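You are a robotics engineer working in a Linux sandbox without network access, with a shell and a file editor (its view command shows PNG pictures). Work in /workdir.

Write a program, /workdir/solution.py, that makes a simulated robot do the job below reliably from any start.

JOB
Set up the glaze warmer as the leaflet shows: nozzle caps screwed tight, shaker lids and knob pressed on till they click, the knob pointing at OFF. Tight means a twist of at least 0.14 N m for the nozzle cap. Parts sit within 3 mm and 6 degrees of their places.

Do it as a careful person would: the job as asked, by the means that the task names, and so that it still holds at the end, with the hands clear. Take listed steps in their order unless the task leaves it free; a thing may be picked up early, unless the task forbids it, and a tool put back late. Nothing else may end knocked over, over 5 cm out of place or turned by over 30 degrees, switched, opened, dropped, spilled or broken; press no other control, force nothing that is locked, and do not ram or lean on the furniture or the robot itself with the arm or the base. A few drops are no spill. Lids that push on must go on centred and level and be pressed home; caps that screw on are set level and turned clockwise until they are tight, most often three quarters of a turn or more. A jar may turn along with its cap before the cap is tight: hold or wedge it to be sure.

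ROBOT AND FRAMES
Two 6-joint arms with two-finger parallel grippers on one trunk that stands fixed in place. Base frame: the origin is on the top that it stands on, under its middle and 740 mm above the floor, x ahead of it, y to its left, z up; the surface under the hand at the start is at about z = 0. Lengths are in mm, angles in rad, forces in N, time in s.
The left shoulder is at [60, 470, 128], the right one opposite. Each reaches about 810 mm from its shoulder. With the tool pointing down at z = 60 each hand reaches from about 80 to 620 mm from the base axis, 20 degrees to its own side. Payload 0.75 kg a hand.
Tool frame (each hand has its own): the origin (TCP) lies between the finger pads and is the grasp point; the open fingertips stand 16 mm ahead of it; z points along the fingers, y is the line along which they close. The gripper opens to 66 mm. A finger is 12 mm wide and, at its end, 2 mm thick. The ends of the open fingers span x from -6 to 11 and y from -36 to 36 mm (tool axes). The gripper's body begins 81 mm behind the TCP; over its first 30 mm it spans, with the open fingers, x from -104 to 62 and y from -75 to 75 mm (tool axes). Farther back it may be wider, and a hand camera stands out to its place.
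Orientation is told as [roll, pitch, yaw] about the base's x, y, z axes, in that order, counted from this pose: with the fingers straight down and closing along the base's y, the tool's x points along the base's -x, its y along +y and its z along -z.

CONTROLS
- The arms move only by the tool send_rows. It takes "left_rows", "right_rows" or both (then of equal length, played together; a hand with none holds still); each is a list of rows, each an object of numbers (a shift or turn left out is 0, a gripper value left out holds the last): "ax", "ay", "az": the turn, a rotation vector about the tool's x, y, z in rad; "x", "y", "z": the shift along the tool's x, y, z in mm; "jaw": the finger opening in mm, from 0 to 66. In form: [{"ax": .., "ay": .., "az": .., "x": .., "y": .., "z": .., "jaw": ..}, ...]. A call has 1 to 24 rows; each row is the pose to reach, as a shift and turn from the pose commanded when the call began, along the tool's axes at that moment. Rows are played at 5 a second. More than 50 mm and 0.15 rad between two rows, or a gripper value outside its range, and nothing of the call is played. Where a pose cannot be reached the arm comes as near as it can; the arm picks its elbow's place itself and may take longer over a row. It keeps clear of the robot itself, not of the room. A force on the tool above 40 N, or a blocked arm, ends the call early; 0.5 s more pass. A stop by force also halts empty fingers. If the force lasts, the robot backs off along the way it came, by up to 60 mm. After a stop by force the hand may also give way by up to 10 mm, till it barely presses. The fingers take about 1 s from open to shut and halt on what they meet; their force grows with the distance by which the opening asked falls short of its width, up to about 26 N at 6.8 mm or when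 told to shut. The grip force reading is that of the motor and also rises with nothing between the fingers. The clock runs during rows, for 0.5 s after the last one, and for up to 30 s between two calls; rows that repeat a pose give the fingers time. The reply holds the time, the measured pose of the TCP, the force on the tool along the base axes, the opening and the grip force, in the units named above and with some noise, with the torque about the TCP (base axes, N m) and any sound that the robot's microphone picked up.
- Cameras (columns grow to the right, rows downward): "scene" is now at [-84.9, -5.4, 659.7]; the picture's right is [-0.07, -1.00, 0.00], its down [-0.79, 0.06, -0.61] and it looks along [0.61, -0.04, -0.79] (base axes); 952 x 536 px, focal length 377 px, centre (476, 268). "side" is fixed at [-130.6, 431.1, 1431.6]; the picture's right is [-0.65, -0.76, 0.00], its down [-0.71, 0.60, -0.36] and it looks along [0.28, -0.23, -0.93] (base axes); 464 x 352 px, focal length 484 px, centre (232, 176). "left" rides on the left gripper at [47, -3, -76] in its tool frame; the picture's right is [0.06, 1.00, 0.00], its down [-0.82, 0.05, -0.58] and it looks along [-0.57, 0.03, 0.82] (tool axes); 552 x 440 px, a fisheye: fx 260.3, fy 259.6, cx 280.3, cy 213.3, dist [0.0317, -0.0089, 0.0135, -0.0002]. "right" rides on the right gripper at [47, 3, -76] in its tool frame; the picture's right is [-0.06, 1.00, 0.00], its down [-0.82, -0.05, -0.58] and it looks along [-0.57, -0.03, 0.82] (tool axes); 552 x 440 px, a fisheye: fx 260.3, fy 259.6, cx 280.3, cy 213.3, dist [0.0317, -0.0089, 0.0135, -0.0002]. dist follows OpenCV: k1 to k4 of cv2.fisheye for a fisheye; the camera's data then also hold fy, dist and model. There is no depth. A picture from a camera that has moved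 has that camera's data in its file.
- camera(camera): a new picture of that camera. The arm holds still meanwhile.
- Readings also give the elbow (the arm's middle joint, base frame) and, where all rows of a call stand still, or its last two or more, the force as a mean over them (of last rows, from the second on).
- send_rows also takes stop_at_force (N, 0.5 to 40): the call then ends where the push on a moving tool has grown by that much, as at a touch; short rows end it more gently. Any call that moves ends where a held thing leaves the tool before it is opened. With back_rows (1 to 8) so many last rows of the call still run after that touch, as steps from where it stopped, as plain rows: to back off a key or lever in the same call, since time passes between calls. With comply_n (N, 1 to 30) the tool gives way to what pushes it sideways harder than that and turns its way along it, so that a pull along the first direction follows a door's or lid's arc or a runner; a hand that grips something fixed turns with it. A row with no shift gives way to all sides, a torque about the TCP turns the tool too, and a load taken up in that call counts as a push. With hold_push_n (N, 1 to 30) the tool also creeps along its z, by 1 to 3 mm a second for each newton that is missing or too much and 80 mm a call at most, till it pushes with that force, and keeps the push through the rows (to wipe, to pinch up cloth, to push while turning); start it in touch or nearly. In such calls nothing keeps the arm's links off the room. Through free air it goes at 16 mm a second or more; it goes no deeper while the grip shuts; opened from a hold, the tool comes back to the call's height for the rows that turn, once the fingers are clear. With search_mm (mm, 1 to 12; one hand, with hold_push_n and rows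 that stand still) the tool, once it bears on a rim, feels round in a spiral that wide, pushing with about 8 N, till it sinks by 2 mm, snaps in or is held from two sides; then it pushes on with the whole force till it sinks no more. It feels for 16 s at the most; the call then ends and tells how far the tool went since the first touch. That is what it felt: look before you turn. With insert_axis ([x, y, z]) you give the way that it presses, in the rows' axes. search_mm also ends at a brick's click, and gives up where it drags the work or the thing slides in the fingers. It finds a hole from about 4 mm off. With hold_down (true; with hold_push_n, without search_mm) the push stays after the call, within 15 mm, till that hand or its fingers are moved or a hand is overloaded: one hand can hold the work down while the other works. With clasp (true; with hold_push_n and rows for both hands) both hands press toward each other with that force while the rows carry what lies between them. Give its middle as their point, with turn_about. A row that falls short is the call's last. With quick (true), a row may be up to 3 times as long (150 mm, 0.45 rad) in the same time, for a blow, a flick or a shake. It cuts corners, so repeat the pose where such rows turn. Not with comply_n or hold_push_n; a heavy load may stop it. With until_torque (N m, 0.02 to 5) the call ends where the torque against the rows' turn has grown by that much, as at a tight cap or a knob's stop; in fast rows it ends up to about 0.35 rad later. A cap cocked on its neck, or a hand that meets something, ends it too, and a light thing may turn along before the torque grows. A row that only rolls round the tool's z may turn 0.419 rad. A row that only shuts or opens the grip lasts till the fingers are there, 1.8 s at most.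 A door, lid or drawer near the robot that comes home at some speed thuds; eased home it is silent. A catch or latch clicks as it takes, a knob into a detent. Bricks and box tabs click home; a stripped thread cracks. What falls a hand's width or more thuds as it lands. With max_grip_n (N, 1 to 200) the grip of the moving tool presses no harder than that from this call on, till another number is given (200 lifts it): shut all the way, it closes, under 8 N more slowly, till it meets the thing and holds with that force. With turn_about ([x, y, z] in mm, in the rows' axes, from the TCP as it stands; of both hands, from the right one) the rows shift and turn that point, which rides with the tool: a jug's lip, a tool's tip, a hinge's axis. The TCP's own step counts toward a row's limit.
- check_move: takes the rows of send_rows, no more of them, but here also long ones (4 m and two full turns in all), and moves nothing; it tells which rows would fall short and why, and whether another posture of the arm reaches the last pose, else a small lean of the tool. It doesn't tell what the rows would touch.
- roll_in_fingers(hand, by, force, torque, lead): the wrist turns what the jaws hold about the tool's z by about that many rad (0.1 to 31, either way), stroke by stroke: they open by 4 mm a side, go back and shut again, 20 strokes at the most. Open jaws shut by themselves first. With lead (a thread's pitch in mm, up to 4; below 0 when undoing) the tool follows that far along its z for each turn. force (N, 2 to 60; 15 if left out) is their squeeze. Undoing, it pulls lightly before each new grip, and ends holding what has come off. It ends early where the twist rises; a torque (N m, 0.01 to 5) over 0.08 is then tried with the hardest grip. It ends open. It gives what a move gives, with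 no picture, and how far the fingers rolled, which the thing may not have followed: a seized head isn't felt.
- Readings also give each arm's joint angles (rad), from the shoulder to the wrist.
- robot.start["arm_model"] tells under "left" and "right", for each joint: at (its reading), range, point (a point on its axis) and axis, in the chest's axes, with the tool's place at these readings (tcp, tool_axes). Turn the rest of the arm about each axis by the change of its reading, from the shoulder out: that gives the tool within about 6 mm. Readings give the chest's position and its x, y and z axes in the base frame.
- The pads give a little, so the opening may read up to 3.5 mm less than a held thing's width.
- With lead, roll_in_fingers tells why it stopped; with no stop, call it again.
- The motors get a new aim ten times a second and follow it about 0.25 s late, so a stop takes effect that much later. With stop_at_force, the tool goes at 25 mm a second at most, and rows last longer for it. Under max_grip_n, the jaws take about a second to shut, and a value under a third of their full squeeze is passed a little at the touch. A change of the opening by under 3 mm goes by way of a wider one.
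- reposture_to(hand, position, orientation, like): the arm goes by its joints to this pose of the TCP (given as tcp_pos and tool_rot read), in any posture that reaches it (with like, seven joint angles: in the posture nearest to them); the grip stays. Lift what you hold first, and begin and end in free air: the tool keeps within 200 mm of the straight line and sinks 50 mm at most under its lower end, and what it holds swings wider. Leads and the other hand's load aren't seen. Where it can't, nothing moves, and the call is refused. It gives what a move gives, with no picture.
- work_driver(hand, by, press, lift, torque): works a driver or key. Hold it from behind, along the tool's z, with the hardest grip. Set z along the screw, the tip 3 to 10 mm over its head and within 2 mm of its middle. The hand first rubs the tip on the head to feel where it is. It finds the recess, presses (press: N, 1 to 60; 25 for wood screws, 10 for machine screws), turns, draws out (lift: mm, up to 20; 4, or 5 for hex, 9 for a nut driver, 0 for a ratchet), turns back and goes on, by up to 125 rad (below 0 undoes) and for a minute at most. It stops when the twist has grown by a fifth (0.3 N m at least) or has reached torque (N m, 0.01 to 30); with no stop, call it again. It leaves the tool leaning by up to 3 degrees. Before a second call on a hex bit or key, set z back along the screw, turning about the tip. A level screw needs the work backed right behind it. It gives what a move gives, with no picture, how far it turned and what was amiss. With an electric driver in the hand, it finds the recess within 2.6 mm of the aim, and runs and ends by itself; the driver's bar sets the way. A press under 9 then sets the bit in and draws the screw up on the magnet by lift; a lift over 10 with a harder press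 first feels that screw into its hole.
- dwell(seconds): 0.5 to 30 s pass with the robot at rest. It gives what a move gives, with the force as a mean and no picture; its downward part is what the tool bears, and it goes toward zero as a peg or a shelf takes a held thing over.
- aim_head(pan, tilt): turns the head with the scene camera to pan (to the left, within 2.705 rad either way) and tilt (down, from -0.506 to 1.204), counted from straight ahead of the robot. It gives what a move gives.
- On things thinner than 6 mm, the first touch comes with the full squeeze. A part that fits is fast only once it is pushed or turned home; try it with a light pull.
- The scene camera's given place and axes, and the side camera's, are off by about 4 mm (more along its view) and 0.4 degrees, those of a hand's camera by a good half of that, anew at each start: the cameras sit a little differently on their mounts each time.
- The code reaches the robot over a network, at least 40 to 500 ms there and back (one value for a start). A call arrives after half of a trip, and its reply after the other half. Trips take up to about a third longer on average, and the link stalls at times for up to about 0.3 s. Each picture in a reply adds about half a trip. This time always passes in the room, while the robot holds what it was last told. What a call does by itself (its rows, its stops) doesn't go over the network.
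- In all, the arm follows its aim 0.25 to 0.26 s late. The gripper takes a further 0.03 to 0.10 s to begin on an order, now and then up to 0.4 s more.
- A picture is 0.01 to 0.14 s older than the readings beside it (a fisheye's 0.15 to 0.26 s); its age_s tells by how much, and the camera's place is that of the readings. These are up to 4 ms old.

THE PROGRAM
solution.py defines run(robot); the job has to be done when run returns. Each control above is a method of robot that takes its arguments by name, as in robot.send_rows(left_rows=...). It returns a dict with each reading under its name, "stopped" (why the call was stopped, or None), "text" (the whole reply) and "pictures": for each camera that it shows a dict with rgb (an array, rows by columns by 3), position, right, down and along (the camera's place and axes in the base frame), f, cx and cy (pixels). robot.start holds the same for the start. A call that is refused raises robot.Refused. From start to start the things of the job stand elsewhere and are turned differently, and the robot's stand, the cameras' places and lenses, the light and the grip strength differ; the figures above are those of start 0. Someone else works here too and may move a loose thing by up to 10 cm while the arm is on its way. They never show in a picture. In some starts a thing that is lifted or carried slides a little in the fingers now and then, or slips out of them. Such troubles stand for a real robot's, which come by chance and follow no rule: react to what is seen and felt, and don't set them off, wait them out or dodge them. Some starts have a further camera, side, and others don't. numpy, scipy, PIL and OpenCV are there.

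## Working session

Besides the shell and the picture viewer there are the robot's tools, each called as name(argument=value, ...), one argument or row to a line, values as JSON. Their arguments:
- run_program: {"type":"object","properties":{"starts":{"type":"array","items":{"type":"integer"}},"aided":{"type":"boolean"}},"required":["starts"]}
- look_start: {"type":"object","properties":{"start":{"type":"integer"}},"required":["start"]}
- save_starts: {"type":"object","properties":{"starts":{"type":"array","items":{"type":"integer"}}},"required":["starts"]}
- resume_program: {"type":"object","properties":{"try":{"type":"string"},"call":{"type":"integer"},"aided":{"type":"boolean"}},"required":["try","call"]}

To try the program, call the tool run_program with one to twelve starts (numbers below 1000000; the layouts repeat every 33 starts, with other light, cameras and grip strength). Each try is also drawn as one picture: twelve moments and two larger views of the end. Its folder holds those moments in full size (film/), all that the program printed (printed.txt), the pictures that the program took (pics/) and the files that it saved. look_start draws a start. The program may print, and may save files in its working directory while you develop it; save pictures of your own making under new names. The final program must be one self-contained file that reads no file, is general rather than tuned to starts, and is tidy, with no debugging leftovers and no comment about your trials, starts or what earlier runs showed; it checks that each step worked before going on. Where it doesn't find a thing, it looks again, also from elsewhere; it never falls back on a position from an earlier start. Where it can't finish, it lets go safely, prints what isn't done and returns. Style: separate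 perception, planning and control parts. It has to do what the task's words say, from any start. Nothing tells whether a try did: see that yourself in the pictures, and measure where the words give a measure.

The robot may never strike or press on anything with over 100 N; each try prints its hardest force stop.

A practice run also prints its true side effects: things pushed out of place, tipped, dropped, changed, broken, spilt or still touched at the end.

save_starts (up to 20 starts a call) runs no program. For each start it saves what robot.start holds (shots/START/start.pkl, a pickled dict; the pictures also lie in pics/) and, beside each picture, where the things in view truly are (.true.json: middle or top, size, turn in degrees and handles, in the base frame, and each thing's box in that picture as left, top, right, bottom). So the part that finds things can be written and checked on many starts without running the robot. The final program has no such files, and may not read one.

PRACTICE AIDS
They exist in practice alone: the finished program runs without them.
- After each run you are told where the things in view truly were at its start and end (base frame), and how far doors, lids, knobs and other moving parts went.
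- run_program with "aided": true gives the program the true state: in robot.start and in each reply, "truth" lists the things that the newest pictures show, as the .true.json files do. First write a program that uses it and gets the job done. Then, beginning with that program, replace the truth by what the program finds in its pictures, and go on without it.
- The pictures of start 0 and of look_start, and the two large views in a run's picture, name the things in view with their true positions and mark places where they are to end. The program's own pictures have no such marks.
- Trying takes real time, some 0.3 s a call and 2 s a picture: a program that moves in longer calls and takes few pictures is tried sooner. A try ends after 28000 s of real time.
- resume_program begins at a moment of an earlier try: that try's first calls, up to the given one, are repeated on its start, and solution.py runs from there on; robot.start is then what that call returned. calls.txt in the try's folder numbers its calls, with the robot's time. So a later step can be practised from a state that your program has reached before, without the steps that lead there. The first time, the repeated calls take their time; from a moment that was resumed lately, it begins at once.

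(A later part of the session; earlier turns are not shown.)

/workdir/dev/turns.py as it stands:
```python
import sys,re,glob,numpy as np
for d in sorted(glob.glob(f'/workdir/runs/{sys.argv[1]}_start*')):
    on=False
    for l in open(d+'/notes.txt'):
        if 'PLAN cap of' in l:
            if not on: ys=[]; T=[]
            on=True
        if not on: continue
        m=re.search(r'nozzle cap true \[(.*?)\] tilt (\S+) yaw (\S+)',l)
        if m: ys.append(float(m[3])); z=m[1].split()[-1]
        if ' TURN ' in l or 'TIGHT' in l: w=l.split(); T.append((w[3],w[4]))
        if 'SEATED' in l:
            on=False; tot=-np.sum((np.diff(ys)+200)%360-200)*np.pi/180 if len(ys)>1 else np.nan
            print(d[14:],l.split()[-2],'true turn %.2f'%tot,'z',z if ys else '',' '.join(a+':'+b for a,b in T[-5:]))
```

run_program(
  starts=[94,97,77,84,93,66,67,70,72,73,74,76],
  aided=true,
)

```text
start 94: the program ran to its end; ended at 948 s after 525 calls; force stops 0; side effects: none; picture: runs/014_start94/film.png
truly, at the start (base frame, mm): water insert middle [488.0, 420.0, 55.0], turned -74.0 degrees; well plate middle [370.0, 365.0, 31.0], turned -90.0 degrees; chocolate glaze bottle middle [249.0, 529.0, 59.0], turned -108.0 degrees; strawberry glaze bottle middle [172.0, 298.0, 59.0], turned -97.0 degrees; pandan glaze bottle middle [501.0, 117.0, 71.0], turned 104.0 degrees; red sugar shaker middle [188.0, -117.0, 30.0], turned -178.0 degrees; yellow sugar shaker middle [157.0, -188.0, 20.0], turned 85.0 degrees; blue sugar shaker middle [265.0, -330.0, 42.0], turned 111.0 degrees; dial thermometer middle [498.0, -4.0, 22.0], turned -67.0 degrees; nozzle cap middle [451.0, -83.0, 33.0], turned -138.0 degrees; nozzle cap middle [452.0, -202.0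, 33.0], turned -89.0 degrees; nozzle cap middle [413.0, -359.0, 26.0], turned 168.0 degrees; shaker lid middle [331.0, -93.0, 20.0], turned -96.0 degrees; shaker lid middle [368.0, -192.0, 20.0], turned 64.0 degrees; shaker lid middle [347.0, -281.0, 20.0], turned -90.0 degrees; heat knob middle [570.0, -161.0, 11.0], turned 157.0 degrees
truly, at the end (base frame, mm): water insert middle [367.0, 80.0, 77.0], turned -90.0 degrees; well plate middle [367.0, 79.0, 97.0], turned -91.0 degrees; chocolate glaze bottle middle [369.0, 155.0, 97.0], turned 179.0 degrees; strawberry glaze bottle middle [368.0, 95.0, 97.0], turned -93.0 degrees; pandan glaze bottle middle [367.0, 34.0, 97.0], turned 89.0 degrees; red sugar shaker middle [272.0, 178.0, 74.0], turned -168.0 degrees; yellow sugar shaker middle [272.0, 117.0, 74.0], turned -56.0 degrees; blue sugar shaker middle [271.0, 57.0, 74.0], turned 129.0 degrees; dial thermometer middle [365.0, -9.0, 87.0], turned -124.0 degrees; nozzle cap middle [369.0, 155.0, 171.0], turned -32.0 degrees; nozzle cap middle [368.0, 95.0, 165.0], turned -37.0 degrees; nozzle cap middle [367.0, 34.0, 171.0], turned -43.0 degrees; shaker lid middle [272.0, 178.0, 104.0], turned -36.0 degrees; shaker lid middle [272.0, 117.0, 104.0], turned 158.0 degrees; shaker lid middle [271.0, 57.0, 104.0], turned -49.0 degrees; heat knob middle [279.0, -12.0, 57.0], turned -90.0 degrees
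stopped in row 17 (right hand): the held thing left the tool; the commanded pose is now the measured one
The glaze warmer is set up.
real 2205 waiting 1780 calls 525 pics 155 clock 948.0

start 97: the program ran to its end; ended at 1088 s after 517 calls; force stops 0; side effects: none; picture: runs/014_start97/film.png
truly, at the start (base frame, mm): water insert middle [555.0, 360.0, 53.0], turned -180.0 degrees; well plate middle [370.0, 315.0, 31.0], turned -90.0 degrees; chocolate glaze bottle middle [290.0, 246.0, 71.0], turned 88.0 degrees; strawberry glaze bottle middle [247.0, 399.0, 71.0], turned 160.0 degrees; pandan glaze bottle middle [623.0, 281.0, 21.0], turned -87.0 degrees; red sugar shaker middle [238.0, -157.0, 42.0], turned -121.0 degrees; yellow sugar shaker middle [273.0, -347.0, 42.0], turned -1.0 degrees; blue sugar shaker middle [273.0, -412.0, 30.0], turned -28.0 degrees; dial thermometer middle [524.0, -222.0, 17.0], turned 97.0 degrees; nozzle cap middle [425.0, -175.0, 33.0], turned -90.0 degrees; nozzle cap middle [470.0, -235.0, 33.0], turned -100.0 degrees; nozzle cap middle [446.0, -376.0, 33.0], turned 115.0 degrees; shaker lid middle [347.0, -175.0, 20.0], turned -90.0 degrees; shaker lid middle [309.0, -246.0, 20.0], turned 36.0 degrees; shaker lid middle [350.0, -383.0, 20.0], turned 133.0 degrees; heat knob middle [495.0, -135.0, 23.0], turned -8.0 degrees
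truly, at the end (base frame, mm): water insert middle [367.0, 31.0, 77.0], turned 89.0 degrees; well plate middle [367.0, 31.0, 97.0], turned -91.0 degrees; chocolate glaze bottle middle [368.0, 106.0, 97.0], turned -4.0 degrees; strawberry glaze bottle middle [367.0, 46.0, 97.0], turned 89.0 degrees; pandan glaze bottle middle [367.0, -14.0, 97.0], turned -1.0 degrees; red sugar shaker middle [272.0, 128.0, 74.0], turned -69.0 degrees; yellow sugar shaker middle [273.0, 68.0, 74.0], turned 28.0 degrees; blue sugar shaker middle [272.0, 7.0, 74.0], turned 69.0 degrees; dial thermometer middle [365.0, -57.0, 87.0], turned 68.0 degrees; nozzle cap middle [368.0, 106.0, 165.0], turned -3.0 degrees; nozzle cap middle [367.0, 46.0, 171.0], turned -30.0 degrees; nozzle cap middle [367.0, -14.0, 171.0], turned 160.0 degrees; shaker lid middle [272.0, 128.0, 104.0], turned -123.0 degrees; shaker lid middle [273.0, 68.0, 104.0], turned 49.0 degrees; shaker lid middle [272.0, 7.0, 104.0], turned -155.0 degrees; heat knob middle [279.0, -62.0, 57.0], turned -90.0 degrees
stopped in row 11 (right hand): the held thing left the tool; the commanded pose is now the measured one
stopped in row 11 (right hand): the held thing left the tool; the commanded pose is now the measured one
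a pose was out of reach
The glaze warmer is set up.
real 2493 waiting 2071 calls 517 pics 160 clock 1087.9

start 77: the program ran to its end; ended at 957 s after 512 calls; force stops 0; side effects: none; picture: runs/014_start77/film.png
truly, at the start (base frame, mm): water insert middle [499.0, 308.0, 53.0], turned 156.0 degrees; well plate middle [320.0, 265.0, 31.0], turned -90.0 degrees; chocolate glaze bottle middle [196.0, 369.0, 71.0], turned -67.0 degrees; strawberry glaze bottle middle [117.0, 229.0, 59.0], turned -79.0 degrees; pandan glaze bottle middle [137.0, 58.0, 59.0], turned -79.0 degrees; red sugar shaker middle [119.0, -196.0, 20.0], turned 90.0 degrees; yellow sugar shaker middle [116.0, -349.0, 20.0], turned 95.0 degrees; blue sugar shaker middle [217.0, -381.0, 42.0], turned -90.0 degrees; dial thermometer middle [209.0, -480.0, 10.0], turned 82.0 degrees; nozzle cap middle [425.0, -147.0, 33.0], turned -19.0 degrees; nozzle cap middle [375.0, -280.0, 33.0], turned 117.0 degrees; nozzle cap middle [373.0, -355.0, 33.0], turned 3.0 degrees; shaker lid middle [290.0, -203.0, 20.0], turned -2.0 degrees; shaker lid middle [297.0, -303.0, 20.0], turned -90.0 degrees; shaker lid middle [281.0, -381.0, 20.0], turned -148.0 degrees; heat knob middle [443.0, -250.0, 23.0], turned -90.0 degrees
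truly, at the end (base frame, mm): water insert middle [317.0, -19.0, 77.0], turned 89.0 degrees; well plate middle [316.0, -20.0, 97.0], turned -91.0 degrees; chocolate glaze bottle middle [318.0, 56.0, 97.0], turned -3.0 degrees; strawberry glaze bottle middle [316.0, -5.0, 97.0], turned 179.0 degrees; pandan glaze bottle middle [316.0, -64.0, 97.0], turned -91.0 degrees; red sugar shaker middle [222.0, 79.0, 74.0], turned -84.0 degrees; yellow sugar shaker middle [221.0, 20.0, 74.0], turned -69.0 degrees; blue sugar shaker middle [220.0, -41.0, 74.0], turned 3.0 degrees; dial thermometer middle [315.0, -108.0, 87.0], turned -80.0 degrees; nozzle cap middle [318.0, 56.0, 165.0], turned -163.0 degrees; nozzle cap middle [316.0, -5.0, 171.0], turned 161.0 degrees; nozzle cap middle [316.0, -64.0, 171.0], turned 65.0 degrees; shaker lid middle [222.0, 79.0, 104.0], turned 0.0 degrees; shaker lid middle [221.0, 20.0, 104.0], turned -52.0 degrees; shaker lid middle [220.0, -41.0, 104.0], turned -64.0 degrees; heat knob middle [227.0, -110.0, 57.0], turned -91.0 degrees
stopped in row 9 (right hand): the held thing left the tool; the commanded pose is now the measured one
a pose was out of reach
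The glaze warmer is set up.
real 2262 waiting 1875 calls 512 pics 163 clock 956.8

start 84: the program ran to its end; ended at 1256 s after 699 calls; force stops 0; side effects: none; picture: runs/014_start84/film.png
truly, at the start (base frame, mm): water insert middle [505.0, 332.0, 55.0], turned -85.0 degrees; well plate middle [370.0, 265.0, 31.0], turned -90.0 degrees; chocolate glaze bottle middle [124.0, 315.0, 21.0], turned -12.0 degrees; strawberry glaze bottle middle [221.0, 508.0, 21.0], turned 4.0 degrees; pandan glaze bottle middle [283.0, 208.0, 71.0], turned 173.0 degrees; red sugar shaker middle [166.0, -234.0, 20.0], turned 89.0 degrees; yellow sugar shaker middle [227.0, -303.0, 42.0], turned 4.0 degrees; blue sugar shaker middle [227.0, -410.0, 42.0], turned 82.0 degrees; dial thermometer middle [580.0, -336.0, 10.0], turned -25.0 degrees; nozzle cap middle [451.0, -233.0, 33.0], turned -30.0 degrees; nozzle cap middle [414.0, -313.0, 33.0], turned -51.0 degrees; nozzle cap middle [425.0, -381.0, 33.0], turned -90.0 degrees; shaker lid middle [313.0, -221.0, 20.0], turned -115.0 degrees; shaker lid middle [347.0, -303.0, 20.0], turned -90.0 degrees; shaker lid middle [347.0, -381.0, 20.0], turned -90.0 degrees; heat knob middle [470.0, -138.0, 23.0], turned -37.0 degrees
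truly, at the end (base frame, mm): water insert middle [367.0, -19.0, 77.0], turned -90.0 degrees; well plate middle [367.0, -18.0, 97.0], turned -91.0 degrees; chocolate glaze bottle middle [368.0, 56.0, 97.0], turned 90.0 degrees; strawberry glaze bottle middle [368.0, -4.0, 97.0], turned 89.0 degrees; pandan glaze bottle middle [367.0, -63.0, 97.0], turned 176.0 degrees; red sugar shaker middle [273.0, 79.0, 74.0], turned -151.0 degrees; yellow sugar shaker middle [271.0, 19.0, 74.0], turned 83.0 degrees; blue sugar shaker middle [271.0, -41.0, 74.0], turned -175.0 degrees; dial thermometer middle [366.0, -107.0, 87.0], turned 65.0 degrees; nozzle cap middle [368.0, 56.0, 171.0], turned -64.0 degrees; nozzle cap middle [368.0, -4.0, 171.0], turned -17.0 degrees; nozzle cap middle [367.0, -63.0, 165.0], turned -61.0 degrees; shaker lid middle [273.0, 79.0, 104.0], turned -91.0 degrees; shaker lid middle [271.0, 19.0, 104.0], turned -8.0 degrees; shaker lid middle [271.0, -41.0, 104.0], turned -45.0 degrees; heat knob middle [279.0, -111.0, 57.0], turned -91.0 degrees
the left arm finds no free way
the left arm finds no free way
the left arm finds no free way
the left arm finds no free way
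the chocolate bottle isn't where it was
the strawberry bottle isn't where it was
the shaker lid isn't where it was
the heat knob doesn't click
the heat knob doesn't click
The glaze warmer is set up.
real 2985 waiting 2503 calls 699 pics 203 clock 1255.6

start 93: the program ran to its end; ended at 1436 s after 697 calls; force stops 0; side effects: none; picture: runs/014_start93/film.png
truly, at the start (base frame, mm): water insert middle [425.0, 315.0, 55.0], turned -90.0 degrees; well plate middle [320.0, 315.0, 31.0], turned -90.0 degrees; chocolate glaze bottle middle [196.0, 211.0, 71.0], turned 113.0 degrees; strawberry glaze bottle middle [73.0, 329.0, 21.0], turned -169.0 degrees; pandan glaze bottle middle [185.0, 276.0, 71.0], turned -12.0 degrees; red sugar shaker middle [217.0, -175.0, 42.0], turned -90.0 degrees; yellow sugar shaker middle [203.0, -273.0, 42.0], turned 89.0 degrees; blue sugar shaker middle [228.0, -328.0, 42.0], turned 1.0 degrees; dial thermometer middle [143.0, -232.0, 10.0], turned -32.0 degrees; nozzle cap middle [380.0, -200.0, 33.0], turned 26.0 degrees; nozzle cap middle [375.0, -253.0, 33.0], turned -90.0 degrees; nozzle cap middle [409.0, -439.0, 11.0], turned -176.0 degrees; shaker lid middle [297.0, -175.0, 20.0], turned -90.0 degrees; shaker lid middle [297.0, -253.0, 20.0], turned -90.0 degrees; shaker lid middle [326.0, -412.0, 8.0], turned -88.0 degrees; heat knob middle [453.0, -142.0, 23.0], turned -23.0 degrees
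truly, at the end (base frame, mm): water insert middle [316.0, 33.0, 77.0], turned -91.0 degrees; well plate middle [316.0, 33.0, 97.0], turned -91.0 degrees; chocolate glaze bottle middle [317.0, 108.0, 97.0], turned 89.0 degrees; strawberry glaze bottle middle [317.0, 48.0, 97.0], turned 89.0 degrees; pandan glaze bottle middle [316.0, -12.0, 97.0], turned -93.0 degrees; red sugar shaker middle [221.0, 131.0, 74.0], turned -136.0 degrees; yellow sugar shaker middle [221.0, 71.0, 74.0], turned 63.0 degrees; blue sugar shaker middle [220.0, 11.0, 74.0], turned 82.0 degrees; dial thermometer middle [314.0, -55.0, 87.0], turned 135.0 degrees; nozzle cap middle [317.0, 108.0, 171.0], turned -2.0 degrees; nozzle cap middle [317.0, 48.0, 171.0], turned -78.0 degrees; nozzle cap middle [316.0, -12.0, 165.0], turned 146.0 degrees; shaker lid middle [221.0, 131.0, 104.0], turned -115.0 degrees; shaker lid middle [221.0, 71.0, 104.0], turned -63.0 degrees; shaker lid middle [220.0, 11.0, 104.0], turned -81.0 degrees; heat knob middle [227.0, -59.0, 57.0], turned -90.0 degrees
stopped in row 10 (left hand): the held thing left the tool; the commanded pose is now the measured one
stopped in row 11 (left hand): the held thing left the tool; the commanded pose is now the measured one
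the strawberry bottle isn't to be seen
the strawberry bottle isn't to be seen
stopped in row 8 (left hand): the held thing left the tool; the commanded pose is now the measured one
The glaze warmer is set up.
real 3136 waiting 2586 calls 697 pics 215 clock 1435.4

start 66: the program ran to its end; ended at 962 s after 476 calls; force stops 0; side effects: none; picture: runs/014_start66/film.png
truly, at the start (base frame, mm): water insert middle [461.0, 375.0, 55.0], turned -77.0 degrees; well plate middle [320.0, 315.0, 31.0], turned -90.0 degrees; chocolate glaze bottle middle [411.0, 160.0, 71.0], turned 77.0 degrees; strawberry glaze bottle middle [141.0, 230.0, 59.0], turned 71.0 degrees; pandan glaze bottle middle [134.0, 84.0, 59.0], turned -109.0 degrees; red sugar shaker middle [121.0, -190.0, 20.0], turned 90.0 degrees; yellow sugar shaker middle [107.0, -263.0, 20.0], turned 89.0 degrees; blue sugar shaker middle [148.0, -353.0, 30.0], turned -110.0 degrees; dial thermometer middle [465.0, -387.0, 15.0], turned 0.0 degrees; nozzle cap middle [375.0, -175.0, 33.0], turned -90.0 degrees; nozzle cap middle [375.0, -253.0, 33.0], turned -90.0 degrees; nozzle cap middle [384.0, -442.0, 12.0], turned 133.0 degrees; shaker lid middle [297.0, -175.0, 20.0], turned -90.0 degrees; shaker lid middle [310.0, -245.0, 20.0], turned 115.0 degrees; shaker lid middle [258.0, -375.0, 20.0], turned 140.0 degrees; heat knob middle [437.0, -228.0, 23.0], turned 78.0 degrees
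truly, at the end (base frame, mm): water insert middle [317.0, 30.0, 77.0], turned -90.0 degrees; well plate middle [316.0, 30.0, 97.0], turned -90.0 degrees; chocolate glaze bottle middle [317.0, 105.0, 97.0], turned 0.0 degrees; strawberry glaze bottle middle [317.0, 45.0, 97.0], turned 90.0 degrees; pandan glaze bottle middle [317.0, -15.0, 99.0], turned 180.0 degrees; red sugar shaker middle [222.0, 127.0, 74.0], turned -40.0 degrees; yellow sugar shaker middle [222.0, 67.0, 74.0], turned -102.0 degrees; blue sugar shaker middle [222.0, 7.0, 74.0], turned -103.0 degrees; dial thermometer middle [317.0, -58.0, 87.0], turned -129.0 degrees; nozzle cap middle [317.0, 105.0, 171.0], turned -153.0 degrees; nozzle cap middle [317.0, 45.0, 171.0], turned -55.0 degrees; nozzle cap middle [325.0, -15.0, 167.0], turned 154.0 degrees; shaker lid middle [222.0, 127.0, 104.0], turned -113.0 degrees; shaker lid middle [222.0, 67.0, 104.0], turned 135.0 degrees; shaker lid middle [222.0, 7.0, 104.0], turned -128.0 degrees; heat knob middle [230.0, -62.0, 57.0], turned -90.0 degrees
provoking a lean 3
the cap of the pandan bottle doesn't sit in its place
the red shaker isn't where it was
a pose was out of reach
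a pose was out of reach
The glaze warmer is set up.
real 2189 waiting 1796 calls 476 pics 155 clock 962.3

start 67: the program ran to its end; ended at 979 s after 500 calls; force stops 0; side effects: none; picture: runs/014_start67/film.png
truly, at the start (base frame, mm): water insert middle [549.0, 332.0, 53.0], turned 106.0 degrees; well plate middle [370.0, 265.0, 31.0], turned -90.0 degrees; chocolate glaze bottle middle [484.0, 119.0, 71.0], turned 169.0 degrees; strawberry glaze bottle middle [194.0, 425.0, 63.0], turned -99.0 degrees; pandan glaze bottle middle [137.0, 293.0, 21.0], turned -180.0 degrees; red sugar shaker middle [170.0, -251.0, 20.0], turned -90.0 degrees; yellow sugar shaker middle [290.0, -311.0, 42.0], turned 147.0 degrees; blue sugar shaker middle [190.0, -375.0, 30.0], turned -132.0 degrees; dial thermometer middle [463.0, -482.0, 10.0], turned 133.0 degrees; nozzle cap middle [408.0, -201.0, 33.0], turned -59.0 degrees; nozzle cap middle [444.0, -310.0, 33.0], turned 100.0 degrees; nozzle cap middle [401.0, -397.0, 33.0], turned -155.0 degrees; shaker lid middle [347.0, -225.0, 20.0], turned -90.0 degrees; shaker lid middle [361.0, -313.0, 20.0], turned 42.0 degrees; shaker lid middle [323.0, -447.0, 17.0], turned -21.0 degrees; heat knob middle [502.0, -214.0, 23.0], turned -175.0 degrees
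truly, at the end (base frame, mm): water insert middle [368.0, -20.0, 77.0], turned 89.0 degrees; well plate middle [368.0, -21.0, 97.0], turned -91.0 degrees; chocolate glaze bottle middle [368.0, 55.0, 97.0], turned 179.0 degrees; strawberry glaze bottle middle [368.0, -5.0, 97.0], turned -1.0 degrees; pandan glaze bottle middle [369.0, -67.0, 97.0], turned 89.0 degrees; red sugar shaker middle [272.0, 77.0, 74.0], turned 88.0 degrees; yellow sugar shaker middle [271.0, 18.0, 74.0], turned -141.0 degrees; blue sugar shaker middle [272.0, -42.0, 74.0], turned -28.0 degrees; dial thermometer middle [367.0, -109.0, 87.0], turned -105.0 degrees; nozzle cap middle [368.0, 55.0, 171.0], turned -85.0 degrees; nozzle cap middle [368.0, -5.0, 171.0], turned 140.0 degrees; nozzle cap middle [369.0, -67.0, 165.0], turned -15.0 degrees; shaker lid middle [272.0, 77.0, 104.0], turned -76.0 degrees; shaker lid middle [271.0, 18.0, 104.0], turned 112.0 degrees; shaker lid middle [272.0, -42.0, 104.0], turned 113.0 degrees; heat knob middle [280.0, -112.0, 57.0], turned -90.0 degrees
the water insert isn't where it was
provoking a lean 2
the cap of the pandan bottle doesn't sit in its place
stopped in row 9 (right hand): the held thing left the tool; the commanded pose is now the measured one
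a pose was out of reach
The glaze warmer is set up.
real 2241 waiting 1842 calls 500 pics 162 clock 979.3

start 70: the program ran to its end; ended at 783 s after 450 calls; force stops 0; side effects: none; picture: runs/014_start70/film.png
truly, at the start (base frame, mm): water insert middle [488.0, 407.0, 54.0], turned 167.0 degrees; well plate middle [320.0, 365.0, 31.0], turned -90.0 degrees; chocolate glaze bottle middle [143.0, 198.0, 59.0], turned 163.0 degrees; strawberry glaze bottle middle [196.0, 537.0, 59.0], turned 8.0 degrees; pandan glaze bottle middle [185.0, 363.0, 71.0], turned 25.0 degrees; red sugar shaker middle [125.0, -132.0, 30.0], turned 168.0 degrees; yellow sugar shaker middle [182.0, -198.0, 42.0], turned -62.0 degrees; blue sugar shaker middle [185.0, -281.0, 42.0], turned -120.0 degrees; dial thermometer middle [434.0, -327.0, 22.0], turned 94.0 degrees; nozzle cap middle [351.0, -100.0, 33.0], turned -56.0 degrees; nozzle cap middle [387.0, -230.0, 33.0], turned -91.0 degrees; nozzle cap middle [319.0, -373.0, 21.0], turned -161.0 degrees; shaker lid middle [275.0, -129.0, 20.0], turned 10.0 degrees; shaker lid middle [297.0, -203.0, 20.0], turned -90.0 degrees; shaker lid middle [297.0, -281.0, 20.0], turned -90.0 degrees; heat knob middle [443.0, -150.0, 23.0], turned -90.0 degrees
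truly, at the end (base frame, mm): water insert middle [317.0, 81.0, 77.0], turned 90.0 degrees; well plate middle [317.0, 80.0, 97.0], turned -91.0 degrees; chocolate glaze bottle middle [318.0, 156.0, 97.0], turned 179.0 degrees; strawberry glaze bottle middle [318.0, 96.0, 97.0], turned -91.0 degrees; pandan glaze bottle middle [316.0, 35.0, 97.0], turned -1.0 degrees; red sugar shaker middle [222.0, 180.0, 74.0], turned -163.0 degrees; yellow sugar shaker middle [221.0, 119.0, 74.0], turned -66.0 degrees; blue sugar shaker middle [221.0, 59.0, 74.0], turned -153.0 degrees; dial thermometer middle [317.0, -8.0, 87.0], turned 180.0 degrees; nozzle cap middle [318.0, 156.0, 171.0], turned -30.0 degrees; nozzle cap middle [318.0, 96.0, 171.0], turned -112.0 degrees; nozzle cap middle [316.0, 35.0, 165.0], turned -151.0 degrees; shaker lid middle [222.0, 180.0, 104.0], turned 12.0 degrees; shaker lid middle [221.0, 119.0, 104.0], turned 100.0 degrees; shaker lid middle [221.0, 59.0, 104.0], turned -152.0 degrees; heat knob middle [228.0, -11.0, 57.0], turned -90.0 degrees
provoking a lean 2
The glaze warmer is set up.
real 1939 waiting 1572 calls 450 pics 145 clock 782.7

start 72: the program ran to its end; ended at 969 s after 577 calls; force stops 1, the hardest at 40 N; side effects: none; picture: runs/014_start72/film.png
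truly, at the start (base frame, mm): water insert middle [499.0, 451.0, 55.0], turned -96.0 degrees; well plate middle [370.0, 365.0, 31.0], turned -90.0 degrees; chocolate glaze bottle middle [289.0, 392.0, 71.0], turned -56.0 degrees; strawberry glaze bottle middle [135.0, 336.0, 21.0], turned 91.0 degrees; pandan glaze bottle middle [178.0, 161.0, 59.0], turned -138.0 degrees; red sugar shaker middle [242.0, -131.0, 42.0], turned 20.0 degrees; yellow sugar shaker middle [291.0, -210.0, 42.0], turned 86.0 degrees; blue sugar shaker middle [193.0, -265.0, 30.0], turned 54.0 degrees; dial thermometer middle [551.0, -235.0, 16.0], turned -154.0 degrees; nozzle cap middle [425.0, -125.0, 33.0], turned -90.0 degrees; nozzle cap middle [452.0, -204.0, 33.0], turned 167.0 degrees; nozzle cap middle [441.0, -274.0, 33.0], turned -157.0 degrees; shaker lid middle [351.0, -135.0, 20.0], turned 127.0 degrees; shaker lid middle [347.0, -203.0, 20.0], turned -90.0 degrees; shaker lid middle [319.0, -349.0, 17.0], turned -121.0 degrees; heat knob middle [522.0, -166.0, 23.0], turned -173.0 degrees
truly, at the end (base frame, mm): water insert middle [366.0, 80.0, 77.0], turned 89.0 degrees; well plate middle [366.0, 80.0, 97.0], turned -91.0 degrees; chocolate glaze bottle middle [366.0, 156.0, 97.0], turned -91.0 degrees; strawberry glaze bottle middle [367.0, 95.0, 97.0], turned -1.0 degrees; pandan glaze bottle middle [366.0, 34.0, 97.0], turned 179.0 degrees; red sugar shaker middle [271.0, 179.0, 74.0], turned 42.0 degrees; yellow sugar shaker middle [271.0, 120.0, 74.0], turned 71.0 degrees; blue sugar shaker middle [271.0, 60.0, 74.0], turned 52.0 degrees; dial thermometer middle [365.0, -9.0, 87.0], turned 135.0 degrees; nozzle cap middle [366.0, 156.0, 165.0], turned -1.0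 degrees; nozzle cap middle [367.0, 95.0, 171.0], turned -125.0 degrees; nozzle cap middle [366.0, 34.0, 171.0], turned 98.0 degrees; shaker lid middle [271.0, 179.0, 104.0], turned -172.0 degrees; shaker lid middle [271.0, 120.0, 104.0], turned 2.0 degrees; shaker lid middle [271.0, 60.0, 104.0], turned 48.0 degrees; heat knob middle [277.0, -10.0, 57.0], turned -90.0 degrees
stopped in row 3 (left hand): the force on the tool passed its limit at 40 N (the readings are from after the 
a pose was out of reach
provoking a lean 3
the chocolate bottle doesn't stand upright in its well
a pose was out of reach
a pose was out of reach
a pose was out of reach
The glaze warmer is set up.
real 2265 waiting 1853 calls 577 pics 172 clock 968.7

start 73: the program ran to its end; ended at 1748 s after 948 calls; force stops 0; side effects: none; picture: runs/014_start73/film.png
truly, at the start (base frame, mm): water insert middle [425.0, 365.0, 55.0], turned -90.0 degrees; well plate middle [320.0, 365.0, 31.0], turned -90.0 degrees; chocolate glaze bottle middle [274.0, 531.0, 59.0], turned 146.0 degrees; strawberry glaze bottle middle [178.0, 274.0, 33.0], turned 40.0 degrees; pandan glaze bottle middle [117.0, 270.0, 59.0], turned -51.0 degrees; red sugar shaker middle [239.0, -125.0, 42.0], turned -179.0 degrees; yellow sugar shaker middle [193.0, -218.0, 42.0], turned 158.0 degrees; blue sugar shaker middle [102.0, -317.0, 20.0], turned -90.0 degrees; dial thermometer middle [418.0, -63.0, 22.0], turned 179.0 degrees; nozzle cap middle [375.0, -125.0, 33.0], turned -90.0 degrees; nozzle cap middle [390.0, -200.0, 33.0], turned -116.0 degrees; nozzle cap middle [363.0, -378.0, 21.0], turned -98.0 degrees; shaker lid middle [297.0, -125.0, 20.0], turned -90.0 degrees;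 shaker lid middle [297.0, -203.0, 20.0], turned -90.0 degrees; shaker lid middle [289.0, -365.0, 8.0], turned 179.0 degrees; heat knob middle [444.0, -150.0, 23.0], turned -90.0 degrees
truly, at the end (base frame, mm): water insert middle [318.0, 80.0, 77.0], turned -91.0 degrees; well plate middle [318.0, 80.0, 97.0], turned -91.0 degrees; chocolate glaze bottle middle [319.0, 156.0, 97.0], turned -1.0 degrees; strawberry glaze bottle middle [318.0, 95.0, 97.0], turned 87.0 degrees; pandan glaze bottle middle [318.0, 35.0, 97.0], turned -91.0 degrees; red sugar shaker middle [222.0, 178.0, 74.0], turned -165.0 degrees; yellow sugar shaker middle [222.0, 118.0, 74.0], turned 172.0 degrees; blue sugar shaker middle [222.0, 57.0, 74.0], turned 139.0 degrees; dial thermometer middle [318.0, -10.0, 87.0], turned 96.0 degrees; nozzle cap middle [319.0, 156.0, 171.0], turned -18.0 degrees; nozzle cap middle [318.0, 95.0, 165.0], turned -60.0 degrees; nozzle cap middle [318.0, 35.0, 171.0], turned -16.0 degrees; shaker lid middle [222.0, 178.0, 104.0], turned 33.0 degrees; shaker lid middle [222.0, 118.0, 104.0], turned 24.0 degrees; shaker lid middle [118.0, -128.0, 8.0], turned 132.0 degrees; heat knob middle [230.0, -12.0, 57.0], turned -90.0 degrees
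the shaker lid doesn't go in
the shaker lid doesn't go in
the shaker lid doesn't go in
the shaker lid has slid in the fingers
the lid of the blue shaker doesn't click
the blue shaker isn't seen in its place
the shaker lid doesn't go in
the shaker lid has slid in the fingers
the shaker lid doesn't go in
a pose was out of reach
Not done: lid of the blue shaker
real 4055 waiting 3557 calls 948 pics 285 clock 1748.4

start 74: the program ran to its end; ended at 835 s after 469 calls; force stops 0; side effects: none; picture: runs/014_start74/film.png
truly, at the start (base frame, mm): water insert middle [432.0, 357.0, 55.0], turned 93.0 degrees; well plate middle [320.0, 315.0, 31.0], turned -90.0 degrees; chocolate glaze bottle middle [409.0, 205.0, 71.0], turned 74.0 degrees; strawberry glaze bottle middle [142.0, 218.0, 59.0], turned 52.0 degrees; pandan glaze bottle middle [136.0, 324.0, 59.0], turned -160.0 degrees; red sugar shaker middle [149.0, -205.0, 30.0], turned 130.0 degrees; yellow sugar shaker middle [232.0, -262.0, 42.0], turned 174.0 degrees; blue sugar shaker middle [236.0, -335.0, 42.0], turned 164.0 degrees; dial thermometer middle [491.0, -289.0, 10.0], turned 154.0 degrees; nozzle cap middle [366.0, -172.0, 33.0], turned -180.0 degrees; nozzle cap middle [375.0, -253.0, 33.0], turned -90.0 degrees; nozzle cap middle [392.0, -318.0, 33.0], turned 164.0 degrees; shaker lid middle [297.0, -175.0, 20.0], turned -90.0 degrees; shaker lid middle [297.0, -253.0, 20.0], turned -90.0 degrees; shaker lid middle [323.0, -347.0, 20.0], turned 38.0 degrees; heat knob middle [453.0, -105.0, 23.0], turned 96.0 degrees
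truly, at the end (base frame, mm): water insert middle [318.0, 29.0, 77.0], turned 90.0 degrees; well plate middle [318.0, 29.0, 97.0], turned -90.0 degrees; chocolate glaze bottle middle [319.0, 104.0, 97.0], turned 0.0 degrees; strawberry glaze bottle middle [319.0, 44.0, 97.0], turned -3.0 degrees; pandan glaze bottle middle [317.0, -17.0, 97.0], turned -90.0 degrees; red sugar shaker middle [222.0, 127.0, 74.0], turned 95.0 degrees; yellow sugar shaker middle [222.0, 67.0, 74.0], turned -179.0 degrees; blue sugar shaker middle [222.0, 8.0, 74.0], turned -112.0 degrees; dial thermometer middle [317.0, -59.0, 87.0], turned 79.0 degrees; nozzle cap middle [319.0, 104.0, 171.0], turned 114.0 degrees; nozzle cap middle [319.0, 44.0, 165.0], turned -65.0 degrees; nozzle cap middle [317.0, -17.0, 171.0], turned -155.0 degrees; shaker lid middle [222.0, 127.0, 104.0], turned -130.0 degrees; shaker lid middle [222.0, 67.0, 104.0], turned -81.0 degrees; shaker lid middle [222.0, 8.0, 104.0], turned 67.0 degrees; heat knob middle [230.0, -62.0, 57.0], turned -91.0 degrees
a pose was out of reach
a pose was out of reach
The glaze warmer is set up.
real 2119 waiting 1708 calls 469 pics 146 clock 835.3

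start 76: the program ran to its end; ended at 1665 s after 763 calls; force stops 0; side effects: none; picture: runs/014_start76/film.png
truly, at the start (base frame, mm): water insert middle [457.0, 287.0, 53.0], turned 165.0 degrees; well plate middle [270.0, 265.0, 31.0], turned -90.0 degrees; chocolate glaze bottle middle [183.0, 274.0, 71.0], turned 166.0 degrees; strawberry glaze bottle middle [93.0, -29.0, 59.0], turned -13.0 degrees; pandan glaze bottle middle [93.0, 175.0, 59.0], turned -43.0 degrees; red sugar shaker middle [152.0, -227.0, 42.0], turned -99.0 degrees; yellow sugar shaker middle [68.0, -333.0, 30.0], turned -24.0 degrees; blue sugar shaker middle [141.0, -356.0, 42.0], turned -138.0 degrees; dial thermometer middle [385.0, -88.0, 22.0], turned -71.0 degrees; nozzle cap middle [304.0, -203.0, 33.0], turned -123.0 degrees; nozzle cap middle [316.0, -334.0, 33.0], turned 179.0 degrees; nozzle cap middle [265.0, -392.0, 33.0], turned -107.0 degrees; shaker lid middle [247.0, -225.0, 20.0], turned -90.0 degrees; shaker lid middle [247.0, -303.0, 20.0], turned -90.0 degrees; shaker lid middle [225.0, -472.0, 8.0], turned -157.0 degrees; heat knob middle [369.0, -228.0, 23.0], turned 149.0 degrees
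truly, at the end (base frame, mm): water insert middle [268.0, -19.0, 77.0], turned 90.0 degrees; well plate middle [268.0, -18.0, 97.0], turned -91.0 degrees; chocolate glaze bottle middle [270.0, 56.0, 97.0], turned 89.0 degrees; strawberry glaze bottle middle [267.0, -3.0, 97.0], turned -1.0 degrees; pandan glaze bottle middle [267.0, -63.0, 97.0], turned -91.0 degrees; red sugar shaker middle [172.0, 78.0, 74.0], turned -110.0 degrees; yellow sugar shaker middle [172.0, 18.0, 74.0], turned 93.0 degrees; blue sugar shaker middle [173.0, -42.0, 74.0], turned -11.0 degrees; dial thermometer middle [351.0, -93.0, 51.0], turned -164.0 degrees; nozzle cap middle [270.0, 56.0, 165.0], turned -121.0 degrees; nozzle cap middle [267.0, -3.0, 171.0], turned -165.0 degrees; nozzle cap middle [267.0, -63.0, 171.0], turned -64.0 degrees; shaker lid middle [172.0, 78.0, 104.0], turned 74.0 degrees; shaker lid middle [172.0, 18.0, 104.0], turned -65.0 degrees; shaker lid middle [173.0, -42.0, 104.0], turned -12.0 degrees; heat knob middle [180.0, -112.0, 57.0], turned -90.0 degrees
stopped in row 11 (right hand): the held thing left the tool; the commanded pose is now the measured one
the thermometer isn't where it was
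the thermometer isn't where it was
the thermometer isn't where it was
the thermometer isn't where it was
the thermometer isn't where it was
the thermometer isn't where it was
the thermometer isn't to be seen
the thermometer isn't where it was
provoking a lean 1
the blue shaker doesn't sit in its place
the shaker lid doesn't go in
the shaker lid doesn't go in
the red shaker isn't seen in its place
Not done: thermometer
real 3562 waiting 2992 calls 763 pics 234 clock 1664.5
```

```bash
cd /workdir && python3 dev/turns.py 014; grep -E "PLAN|PECK|aimed|confirm|press|SEATED|PRINT|TEXT|MISSED| gap " runs/014_start73/notes.txt | grep -v TURN | grep -v route | tail -150 | cut -c1-200
```

```text
014_start66 pandan true turn 12.55 z 167.0 12.26:0.12 12.41:0.16 12.57:0.28 12.70:0.31 12.70:0.31
014_start67 pandan true turn 12.57 z 165.0 12.21:0.09 12.36:0.18 12.51:0.30 12.65:0.31 12.65:0.31
014_start70 pandan true turn 12.51 z 165.0 12.34:0.16 12.51:0.18 12.66:0.27 12.80:0.26 12.80:0.26
014_start72 chocolate true turn 12.58 z 167.0 12.98:0.47 13.12:0.23 13.29:0.19 13.43:0.47 13.43:0.47
014_start73 strawberry true turn 12.62 z 165.0 12.37:0.14 12.52:0.27 12.66:0.26 12.82:0.29 12.82:0.29
014_start74 strawberry true turn 12.53 z 165.0 12.20:0.11 12.35:0.22 12.50:0.27 12.64:0.29 12.64:0.29
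014_start76 chocolate true turn 12.60 z 165.0 12.13:0.06 12.43:0.21 12.59:0.35 12.72:0.38 12.72:0.38
014_start77 chocolate true turn 12.53 z 165.0 12.35:0.18 12.50:0.27 12.65:0.20 12.80:0.32 12.80:0.32
014_start84 pandan true turn 12.64 z 165.0 12.64:0.29 12.78:0.18 12.94:0.23 13.09:0.37 13.09:0.37
014_start93 pandan true turn 12.57 z 165.0 12.41:0.23 12.58:0.11 12.65:0.28 12.78:0.35 12.78:0.35
014_start94 strawberry true turn 12.64 z 165.0 12.66:0.24 12.74:0.16 12.88:0.30 13.00:0.43 13.00:0.43
014_start97 chocolate true turn 12.62 z 165.0 12.61:0.23 12.68:0.25 12.83:0.32 12.97:0.35 12.97:0.35
508 1009   aimed [-0.1 -0.3 -0.0 -0.2 -0.0  0.7]
510 1010  PECK lid of the blue shaker 6 0.1 0.8
514 1018   aimed [ 0.1  0.0  0.0  0.2 -0.3 -0.8]
516 1019  PECK lid of the blue shaker 7 0.2 0.6
517 1022 PRINT in mount <run_path>.Setback: the shaker lid doesn't go in
517 1022 PRINT the shaker lid doesn't go in
517 1022 PLAN shaker lid right final cost 1.1 lean 6 6 [219.4  60.1 112.2]
527 1044   aimed [-0.1 -0.1 -0.1  0.1  0.1  1.1]
529 1045  PECK lid of the blue shaker 0 0.8 1.6
534 1054   aimed [-0.1 -0.0  0.0  0.0  0.1 -0.4]
536 1056  PECK lid of the blue shaker 1 -1.6 0.7
543 1068   aimed [-0.0 -0.0  0.1 -0.3  0.5  1.0]
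545 1070  PECK lid of the blue shaker 2 0.2 0.6
552 1082   aimed [-0.2 -0.2  0.0 -0.7  0.2 -1.2]
554 1084  PECK lid of the blue shaker 3 -0.5 0.6
560 1095   aimed [-0.2 -0.0  0.0  0.5 -0.3 -2.5]
562 1096  PECK lid of the blue shaker 4 0.1 0.6
567 1105   aimed [ 0.0 -0.1 -0.1  0.1 -0.1  0.8]
569 1106  PECK lid of the blue shaker 5 0.1 0.7
572 1110   aimed [ 0.0 -0.1  0.5 -0.2 -0.3 -1.1]
574 1113  PECK lid of the blue shaker 6 0.1 0.5
578 1121   aimed [-0.0 -0.2  0.0 -0.0 -0.5  0.2]
580 1122  PECK lid of the blue shaker 7 0.2 1.0
581 1125 PRINT in mount <run_path>.Setback: the shaker lid doesn't go in
581 1125 PRINT the shaker lid doesn't go in
581 1125 PLAN shaker lid right final cost 2.0 lean 10 9 [221.7  60.5 112.1]
587 1134   aimed [-0.2 -0.1  0.1  0.5  0.1  1.4]
589 1136  PECK lid of the blue shaker 0 0.1 0.8
596 1148   aimed [-0.1  0.2  0.0 -0.0  0.5  0.1]
598 1150  PECK lid of the blue shaker 1 -0.4 0.2
606 1164   aimed [ 0.1  0.0  0.2 -0.2 -0.5 -0.3]
608 1166  PECK lid of the blue shaker 2 -0.1 0.5
612 1173   aimed [-0.1  0.1 -0.0 -0.3 -0.3  1.1]
614 1174  PECK lid of the blue shaker 3 -0.1 0.3
620 1185   aimed [ 0.1 -0.2  0.1  0.1  0.0 -0.0]
622 1187  PECK lid of the blue shaker 4 -0.2 0.5
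627 1196   aimed [-0.2 -0.0 -0.1 -0.1 -0.2 -0.9]
629 1197  PECK lid of the blue shaker 5 -0.8 0.9
634 1206   aimed [-0.1 -0.1  0.2 -0.3  0.3 -0.7]
636 1208  PECK lid of the blue shaker 6 -3.4 -0.4
640 1215   aimed [-0.0  0.0 -0.2  0.1 -0.4 -0.8]
642 1217  PECK lid of the blue shaker 7 -0.4 0.5
643 1219 PRINT in mount <run_path>.Setback: the shaker lid doesn't go in
643 1219 PRINT the shaker lid doesn't go in
652 1238 PLAN shaker lid right final cost 4.1 lean 15 15 [ 354.0 -197.2   20.0]
657 1248  gap 42.1 43.0 0.0
661 1256   aimed [ 0.1  0.2  0.2  0.1 -0.4  1.1]
663 1258 PRINT in mount <run_path>.Setback: the shaker lid has slid in the fingers
663 1258 PRINT the shaker lid has slid in the fingers
663 1258 PLAN shaker lid right final cost 3.6 lean 17 31 [223.8  61.3 109.5]
670 1271   aimed [ 0.1  0.1 -0.1  0.5  0.2  0.3]
672 1272  PECK lid of the blue shaker 0 -3.0 -0.5
678 1283   aimed [-0.1 -0.0  0.1  0.3  0.6  0.2]
680 1285  PECK lid of the blue shaker 1 -2.8 -2.4
684 1292   aimed [ 0.0 -0.1 -0.1 -0.2 -0.4  0.2]
686 1293  PECK lid of the blue shaker 2 -4.0 -3.3
687 1296  press 10 0 -2.0 [4.6, 15.3, 16.8]
688 1298  press 16 0 -16.0 [0.5, 3.5, 10.9]
689 1299  press 22 0 -17.9 [3.5, 9.2, 18.4]
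690 1300  press 28 0 -22.9 [4.3, 12.0, 21.8]
690 1300 PRINT in mount <run_path>.Setback: the lid of the blue shaker doesn't click
690 1300 PRINT the lid of the blue shaker doesn't click
690 1300 PLAN shaker lid right final cost 6.3 lean 38 39 [224.3  60.5 112.0]
692 1302 PRINT in mount <run_path>.Setback: the blue shaker isn't seen in its place
692 1302 PRINT the blue shaker isn't seen in its place
693 1309 TEXT send_rows heard: thud
700 1320    MISSED shaker lid refound [107.6 -77.3   8.0] focus
703 1331  confirm blue shaker 0.24 0.36 [0.0 0.0 0.0 0.0 0.0 0.0] [ 3.0  6.5  0.0 -5.7  8.5 16.4]
703 1331 NOT SEATED blue shaker
712 1357 PLAN blue shaker right final cost 9.0 lean 45 45 [ 108.6 -158.8   19.9]
718 1370  gap 38.4 40.0 0.0
726 1386   aimed [-0.1 -0.2 -0.1 -0.3  0.4 -0.5]
728 1388  PECK blue shaker 0 -6.4 -5.7
733 1396  confirm blue shaker 0.83 0.82 [-0.2  0.1  2.9  0.9  0.3  0.1] [-0.4 -0.1 -0.0  0.8 -0.1  0.4]
733 1396 SEATED blue shaker
733 1396 PLAN shaker lid left final cost 3.2 lean 0 0 [109.6 -79.4   7.6]
742 1417  gap 41.7 43.0 0.0
749 1430   aimed [ 0.2  0.1 -0.0 -0.0 -0.5  1.1]
751 1432  PECK lid of the blue shaker 0 -3.2 -1.8
757 1442   aimed [-0.1 -0.0  0.0 -0.2  0.4 -0.3]
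759 1444  PECK lid of the blue shaker 1 -3.3 -1.7
763 1450   aimed [ 0.1  0.1 -0.1  0.3 -0.1 -0.4]
765 1452  PECK lid of the blue shaker 2 -0.8 -0.3
771 1462   aimed [-0.1  0.0  0.1  0.4  0.1 -0.7]
773 1464  PECK lid of the blue shaker 3 -0.5 -0.1
777 1470   aimed [ 0.1 -0.2 -0.0  0.4 -0.1  0.3]
779 1472  PECK lid of the blue shaker 4 -0.2 -0.1
784 1480   aimed [-0.1  0.1 -0.0 -0.2  0.2 -0.6]
786 1482  PECK lid of the blue shaker 5 0.3 0.5
793 1494   aimed [ 0.0 -0.2 -0.0  0.1  0.6 -0.4]
795 1495  PECK lid of the blue shaker 6 0.4 0.8
798 1499   aimed [-0.1 -0.3  0.0 -0.1 -0.0  0.1]
800 1502  PECK lid of the blue shaker 7 0.1 1.2
801 1504 PRINT in mount <run_path>.Setback: the shaker lid doesn't go in
801 1504 PRINT the shaker lid doesn't go in
809 1518 PLAN shaker lid left final cost 2.4 lean 0 0 [108.9 222.3   8.0]
815 1531  gap 41.9 43.0 0.0
822 1546   aimed [ 0.2  0.1  0.0 -0.5  0.4  0.5]
824 1547  PECK lid of the blue shaker 0 3.6 4.5
831 1558   aimed [-0.1  0.1  0.0  0.4 -0.3 -1.7]
833 1560  PECK lid of the blue shaker 1 6.2 7.4
838 1568   aimed [ 0.2  0.0  0.0  0.2  0.4 -1.6]
840 1570  PECK lid of the blue shaker 2 6.6 8.1
845 1578   aimed [-0.0 -0.1  0.0  0.5 -0.3  1.8]
847 1580  PECK lid of the blue shaker 3 -0.5 1.9
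850 1585 PRINT in mount <run_path>.Setback: the shaker lid has slid in the fingers
850 1585 PRINT the shaker lid has slid in the fingers
850 1585 PLAN shaker lid left final cost 1.9 lean 3 12 [216.6  64.1 105.5]
855 1594   aimed [-0.1 -0.1  0.3 -0.0 -0.4 -0.6]
857 1596  PECK lid of the blue shaker 0 0.2 1.2
862 1604   aimed [ 0.1 -0.0  0.0 -0.2  0.2  0.7]
864 1606  PECK lid of the blue shaker 1 0.3 1.5
869 1615   aimed [ 0.1  0.1 -0.0  0.4  0.2  0.2]
871 1616  PECK lid of the blue shaker 2 0.9 1.5
875 1623   aimed [-0.1  0.0  0.0  0.4 -0.3  0.9]
877 1624  PECK lid of the blue shaker 3 0.9 2.8
880 1628   aimed [-0.4 -0.4  0.1  0.3  0.2  0.3]
882 1631  PECK lid of the blue shaker 4 1.9 2.3
886 1637   aimed [-0.2 -0.0 -0.1 -0.2 -0.2  0.2]
888 1638  PECK lid of the blue shaker 5 1.3 1.8
895 1650   aimed [ 0.1 -0.1 -0.0 -0.1  0.5 -1.0]
897 1651  PECK lid of the blue shaker 6 0.9 2.0
901 1658   aimed [ 0.1  0.1  0.1 -0.2 -0.1  0.7]
903 1659  PECK lid of the blue shaker 7 1.0 1.7
904 1662 PRINT in mount <run_path>.Setback: the shaker lid doesn't go in
904 1662 PRINT the shaker lid doesn't go in
912 1674 PLAN heat knob right final cost 0.5 lean 0 0 [ 443.7 -155.5   22.4]
920 1694  gap 12.6 12.4 0.0
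925 1705   aimed [ 0.1 -0.0 -0.1 -0.2 -0.2 -0.2]
927 1706  PECK heat knob 0 -7.1 -7.1
928 1708 TEXT send_rows heard: snap
928 1708  press 10 1 -0.5 [0.8, 5.1, 14.7]
929 1710 TEXT send_rows right hand out of reach, approached as far as the arm can: row 1 (row 1: the arm can't take that pose from this posture; short by 0.0 mm and 0.052 rad)
929 1710 PRINT a pose was out of reach
933 1715  confirm heat knob 0.80 0.79 [-0.6 -0.7  0.2  0.4  0.2  1.2] [ 0.3  6.4 -0.1  0.8  0.4  4.2]
933 1715 SEATED heat knob
935 1721  confirm thermometer 0.88 0.85 [ 0.1  0.3  0.6  0.4 -1.4 -0.2] [-6.1 -1.8  0.0  3.1 -8.6 -0.5]
935 1721 SEATED thermometer
939 1731  confirm nozzle cap 0.90 0.91 [-0.0  0.1 -0.7  0.2 -0.1  0.2] [-0.1  0.1 -0.0  0.1  0.1  0.7]
939 1731 SEATED cap of the chocolate bottle
941 1734  confirm nozzle cap 0.91 0.91 [-0.1  0.2  0.3  0.4 -0.2  0.1] [-0.2  0.2 -0.0  0.4 -0.3  0.0]
941 1734 SEATED cap of the strawberry bottle
943 1737  confirm nozzle cap 0.79 0.79 [ 0.1  0.2 -0.7  0.2 -1.3  0.4] [-0.1  0.3 -0.0 -0.0 -1.1  1.1]
943 1737 SEATED cap of the pandan bottle
945 1740  confirm shaker lid 0.70 0.72 [ 0.9 -0.0  0.1  1.2  0.2  0.4] [ 1.8 -0.0 -0.0  1.0  0.9  1.1]
945 1740 SEATED lid of the red shaker
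947 1744  confirm shaker lid 0.80 0.80 [ 0.5 -0.1  1.1 -0.1 -0.3  0.1] [ 0.9 -0.0  0.0 -0.2 -0.1  0.4]
947 1744 SEATED lid of the yellow shaker
948 1748 PRINT Not done: lid of the blue shaker
948 1748 PRINT real 4055 waiting 3557 calls 948 pics 285 clock 1748.4
```

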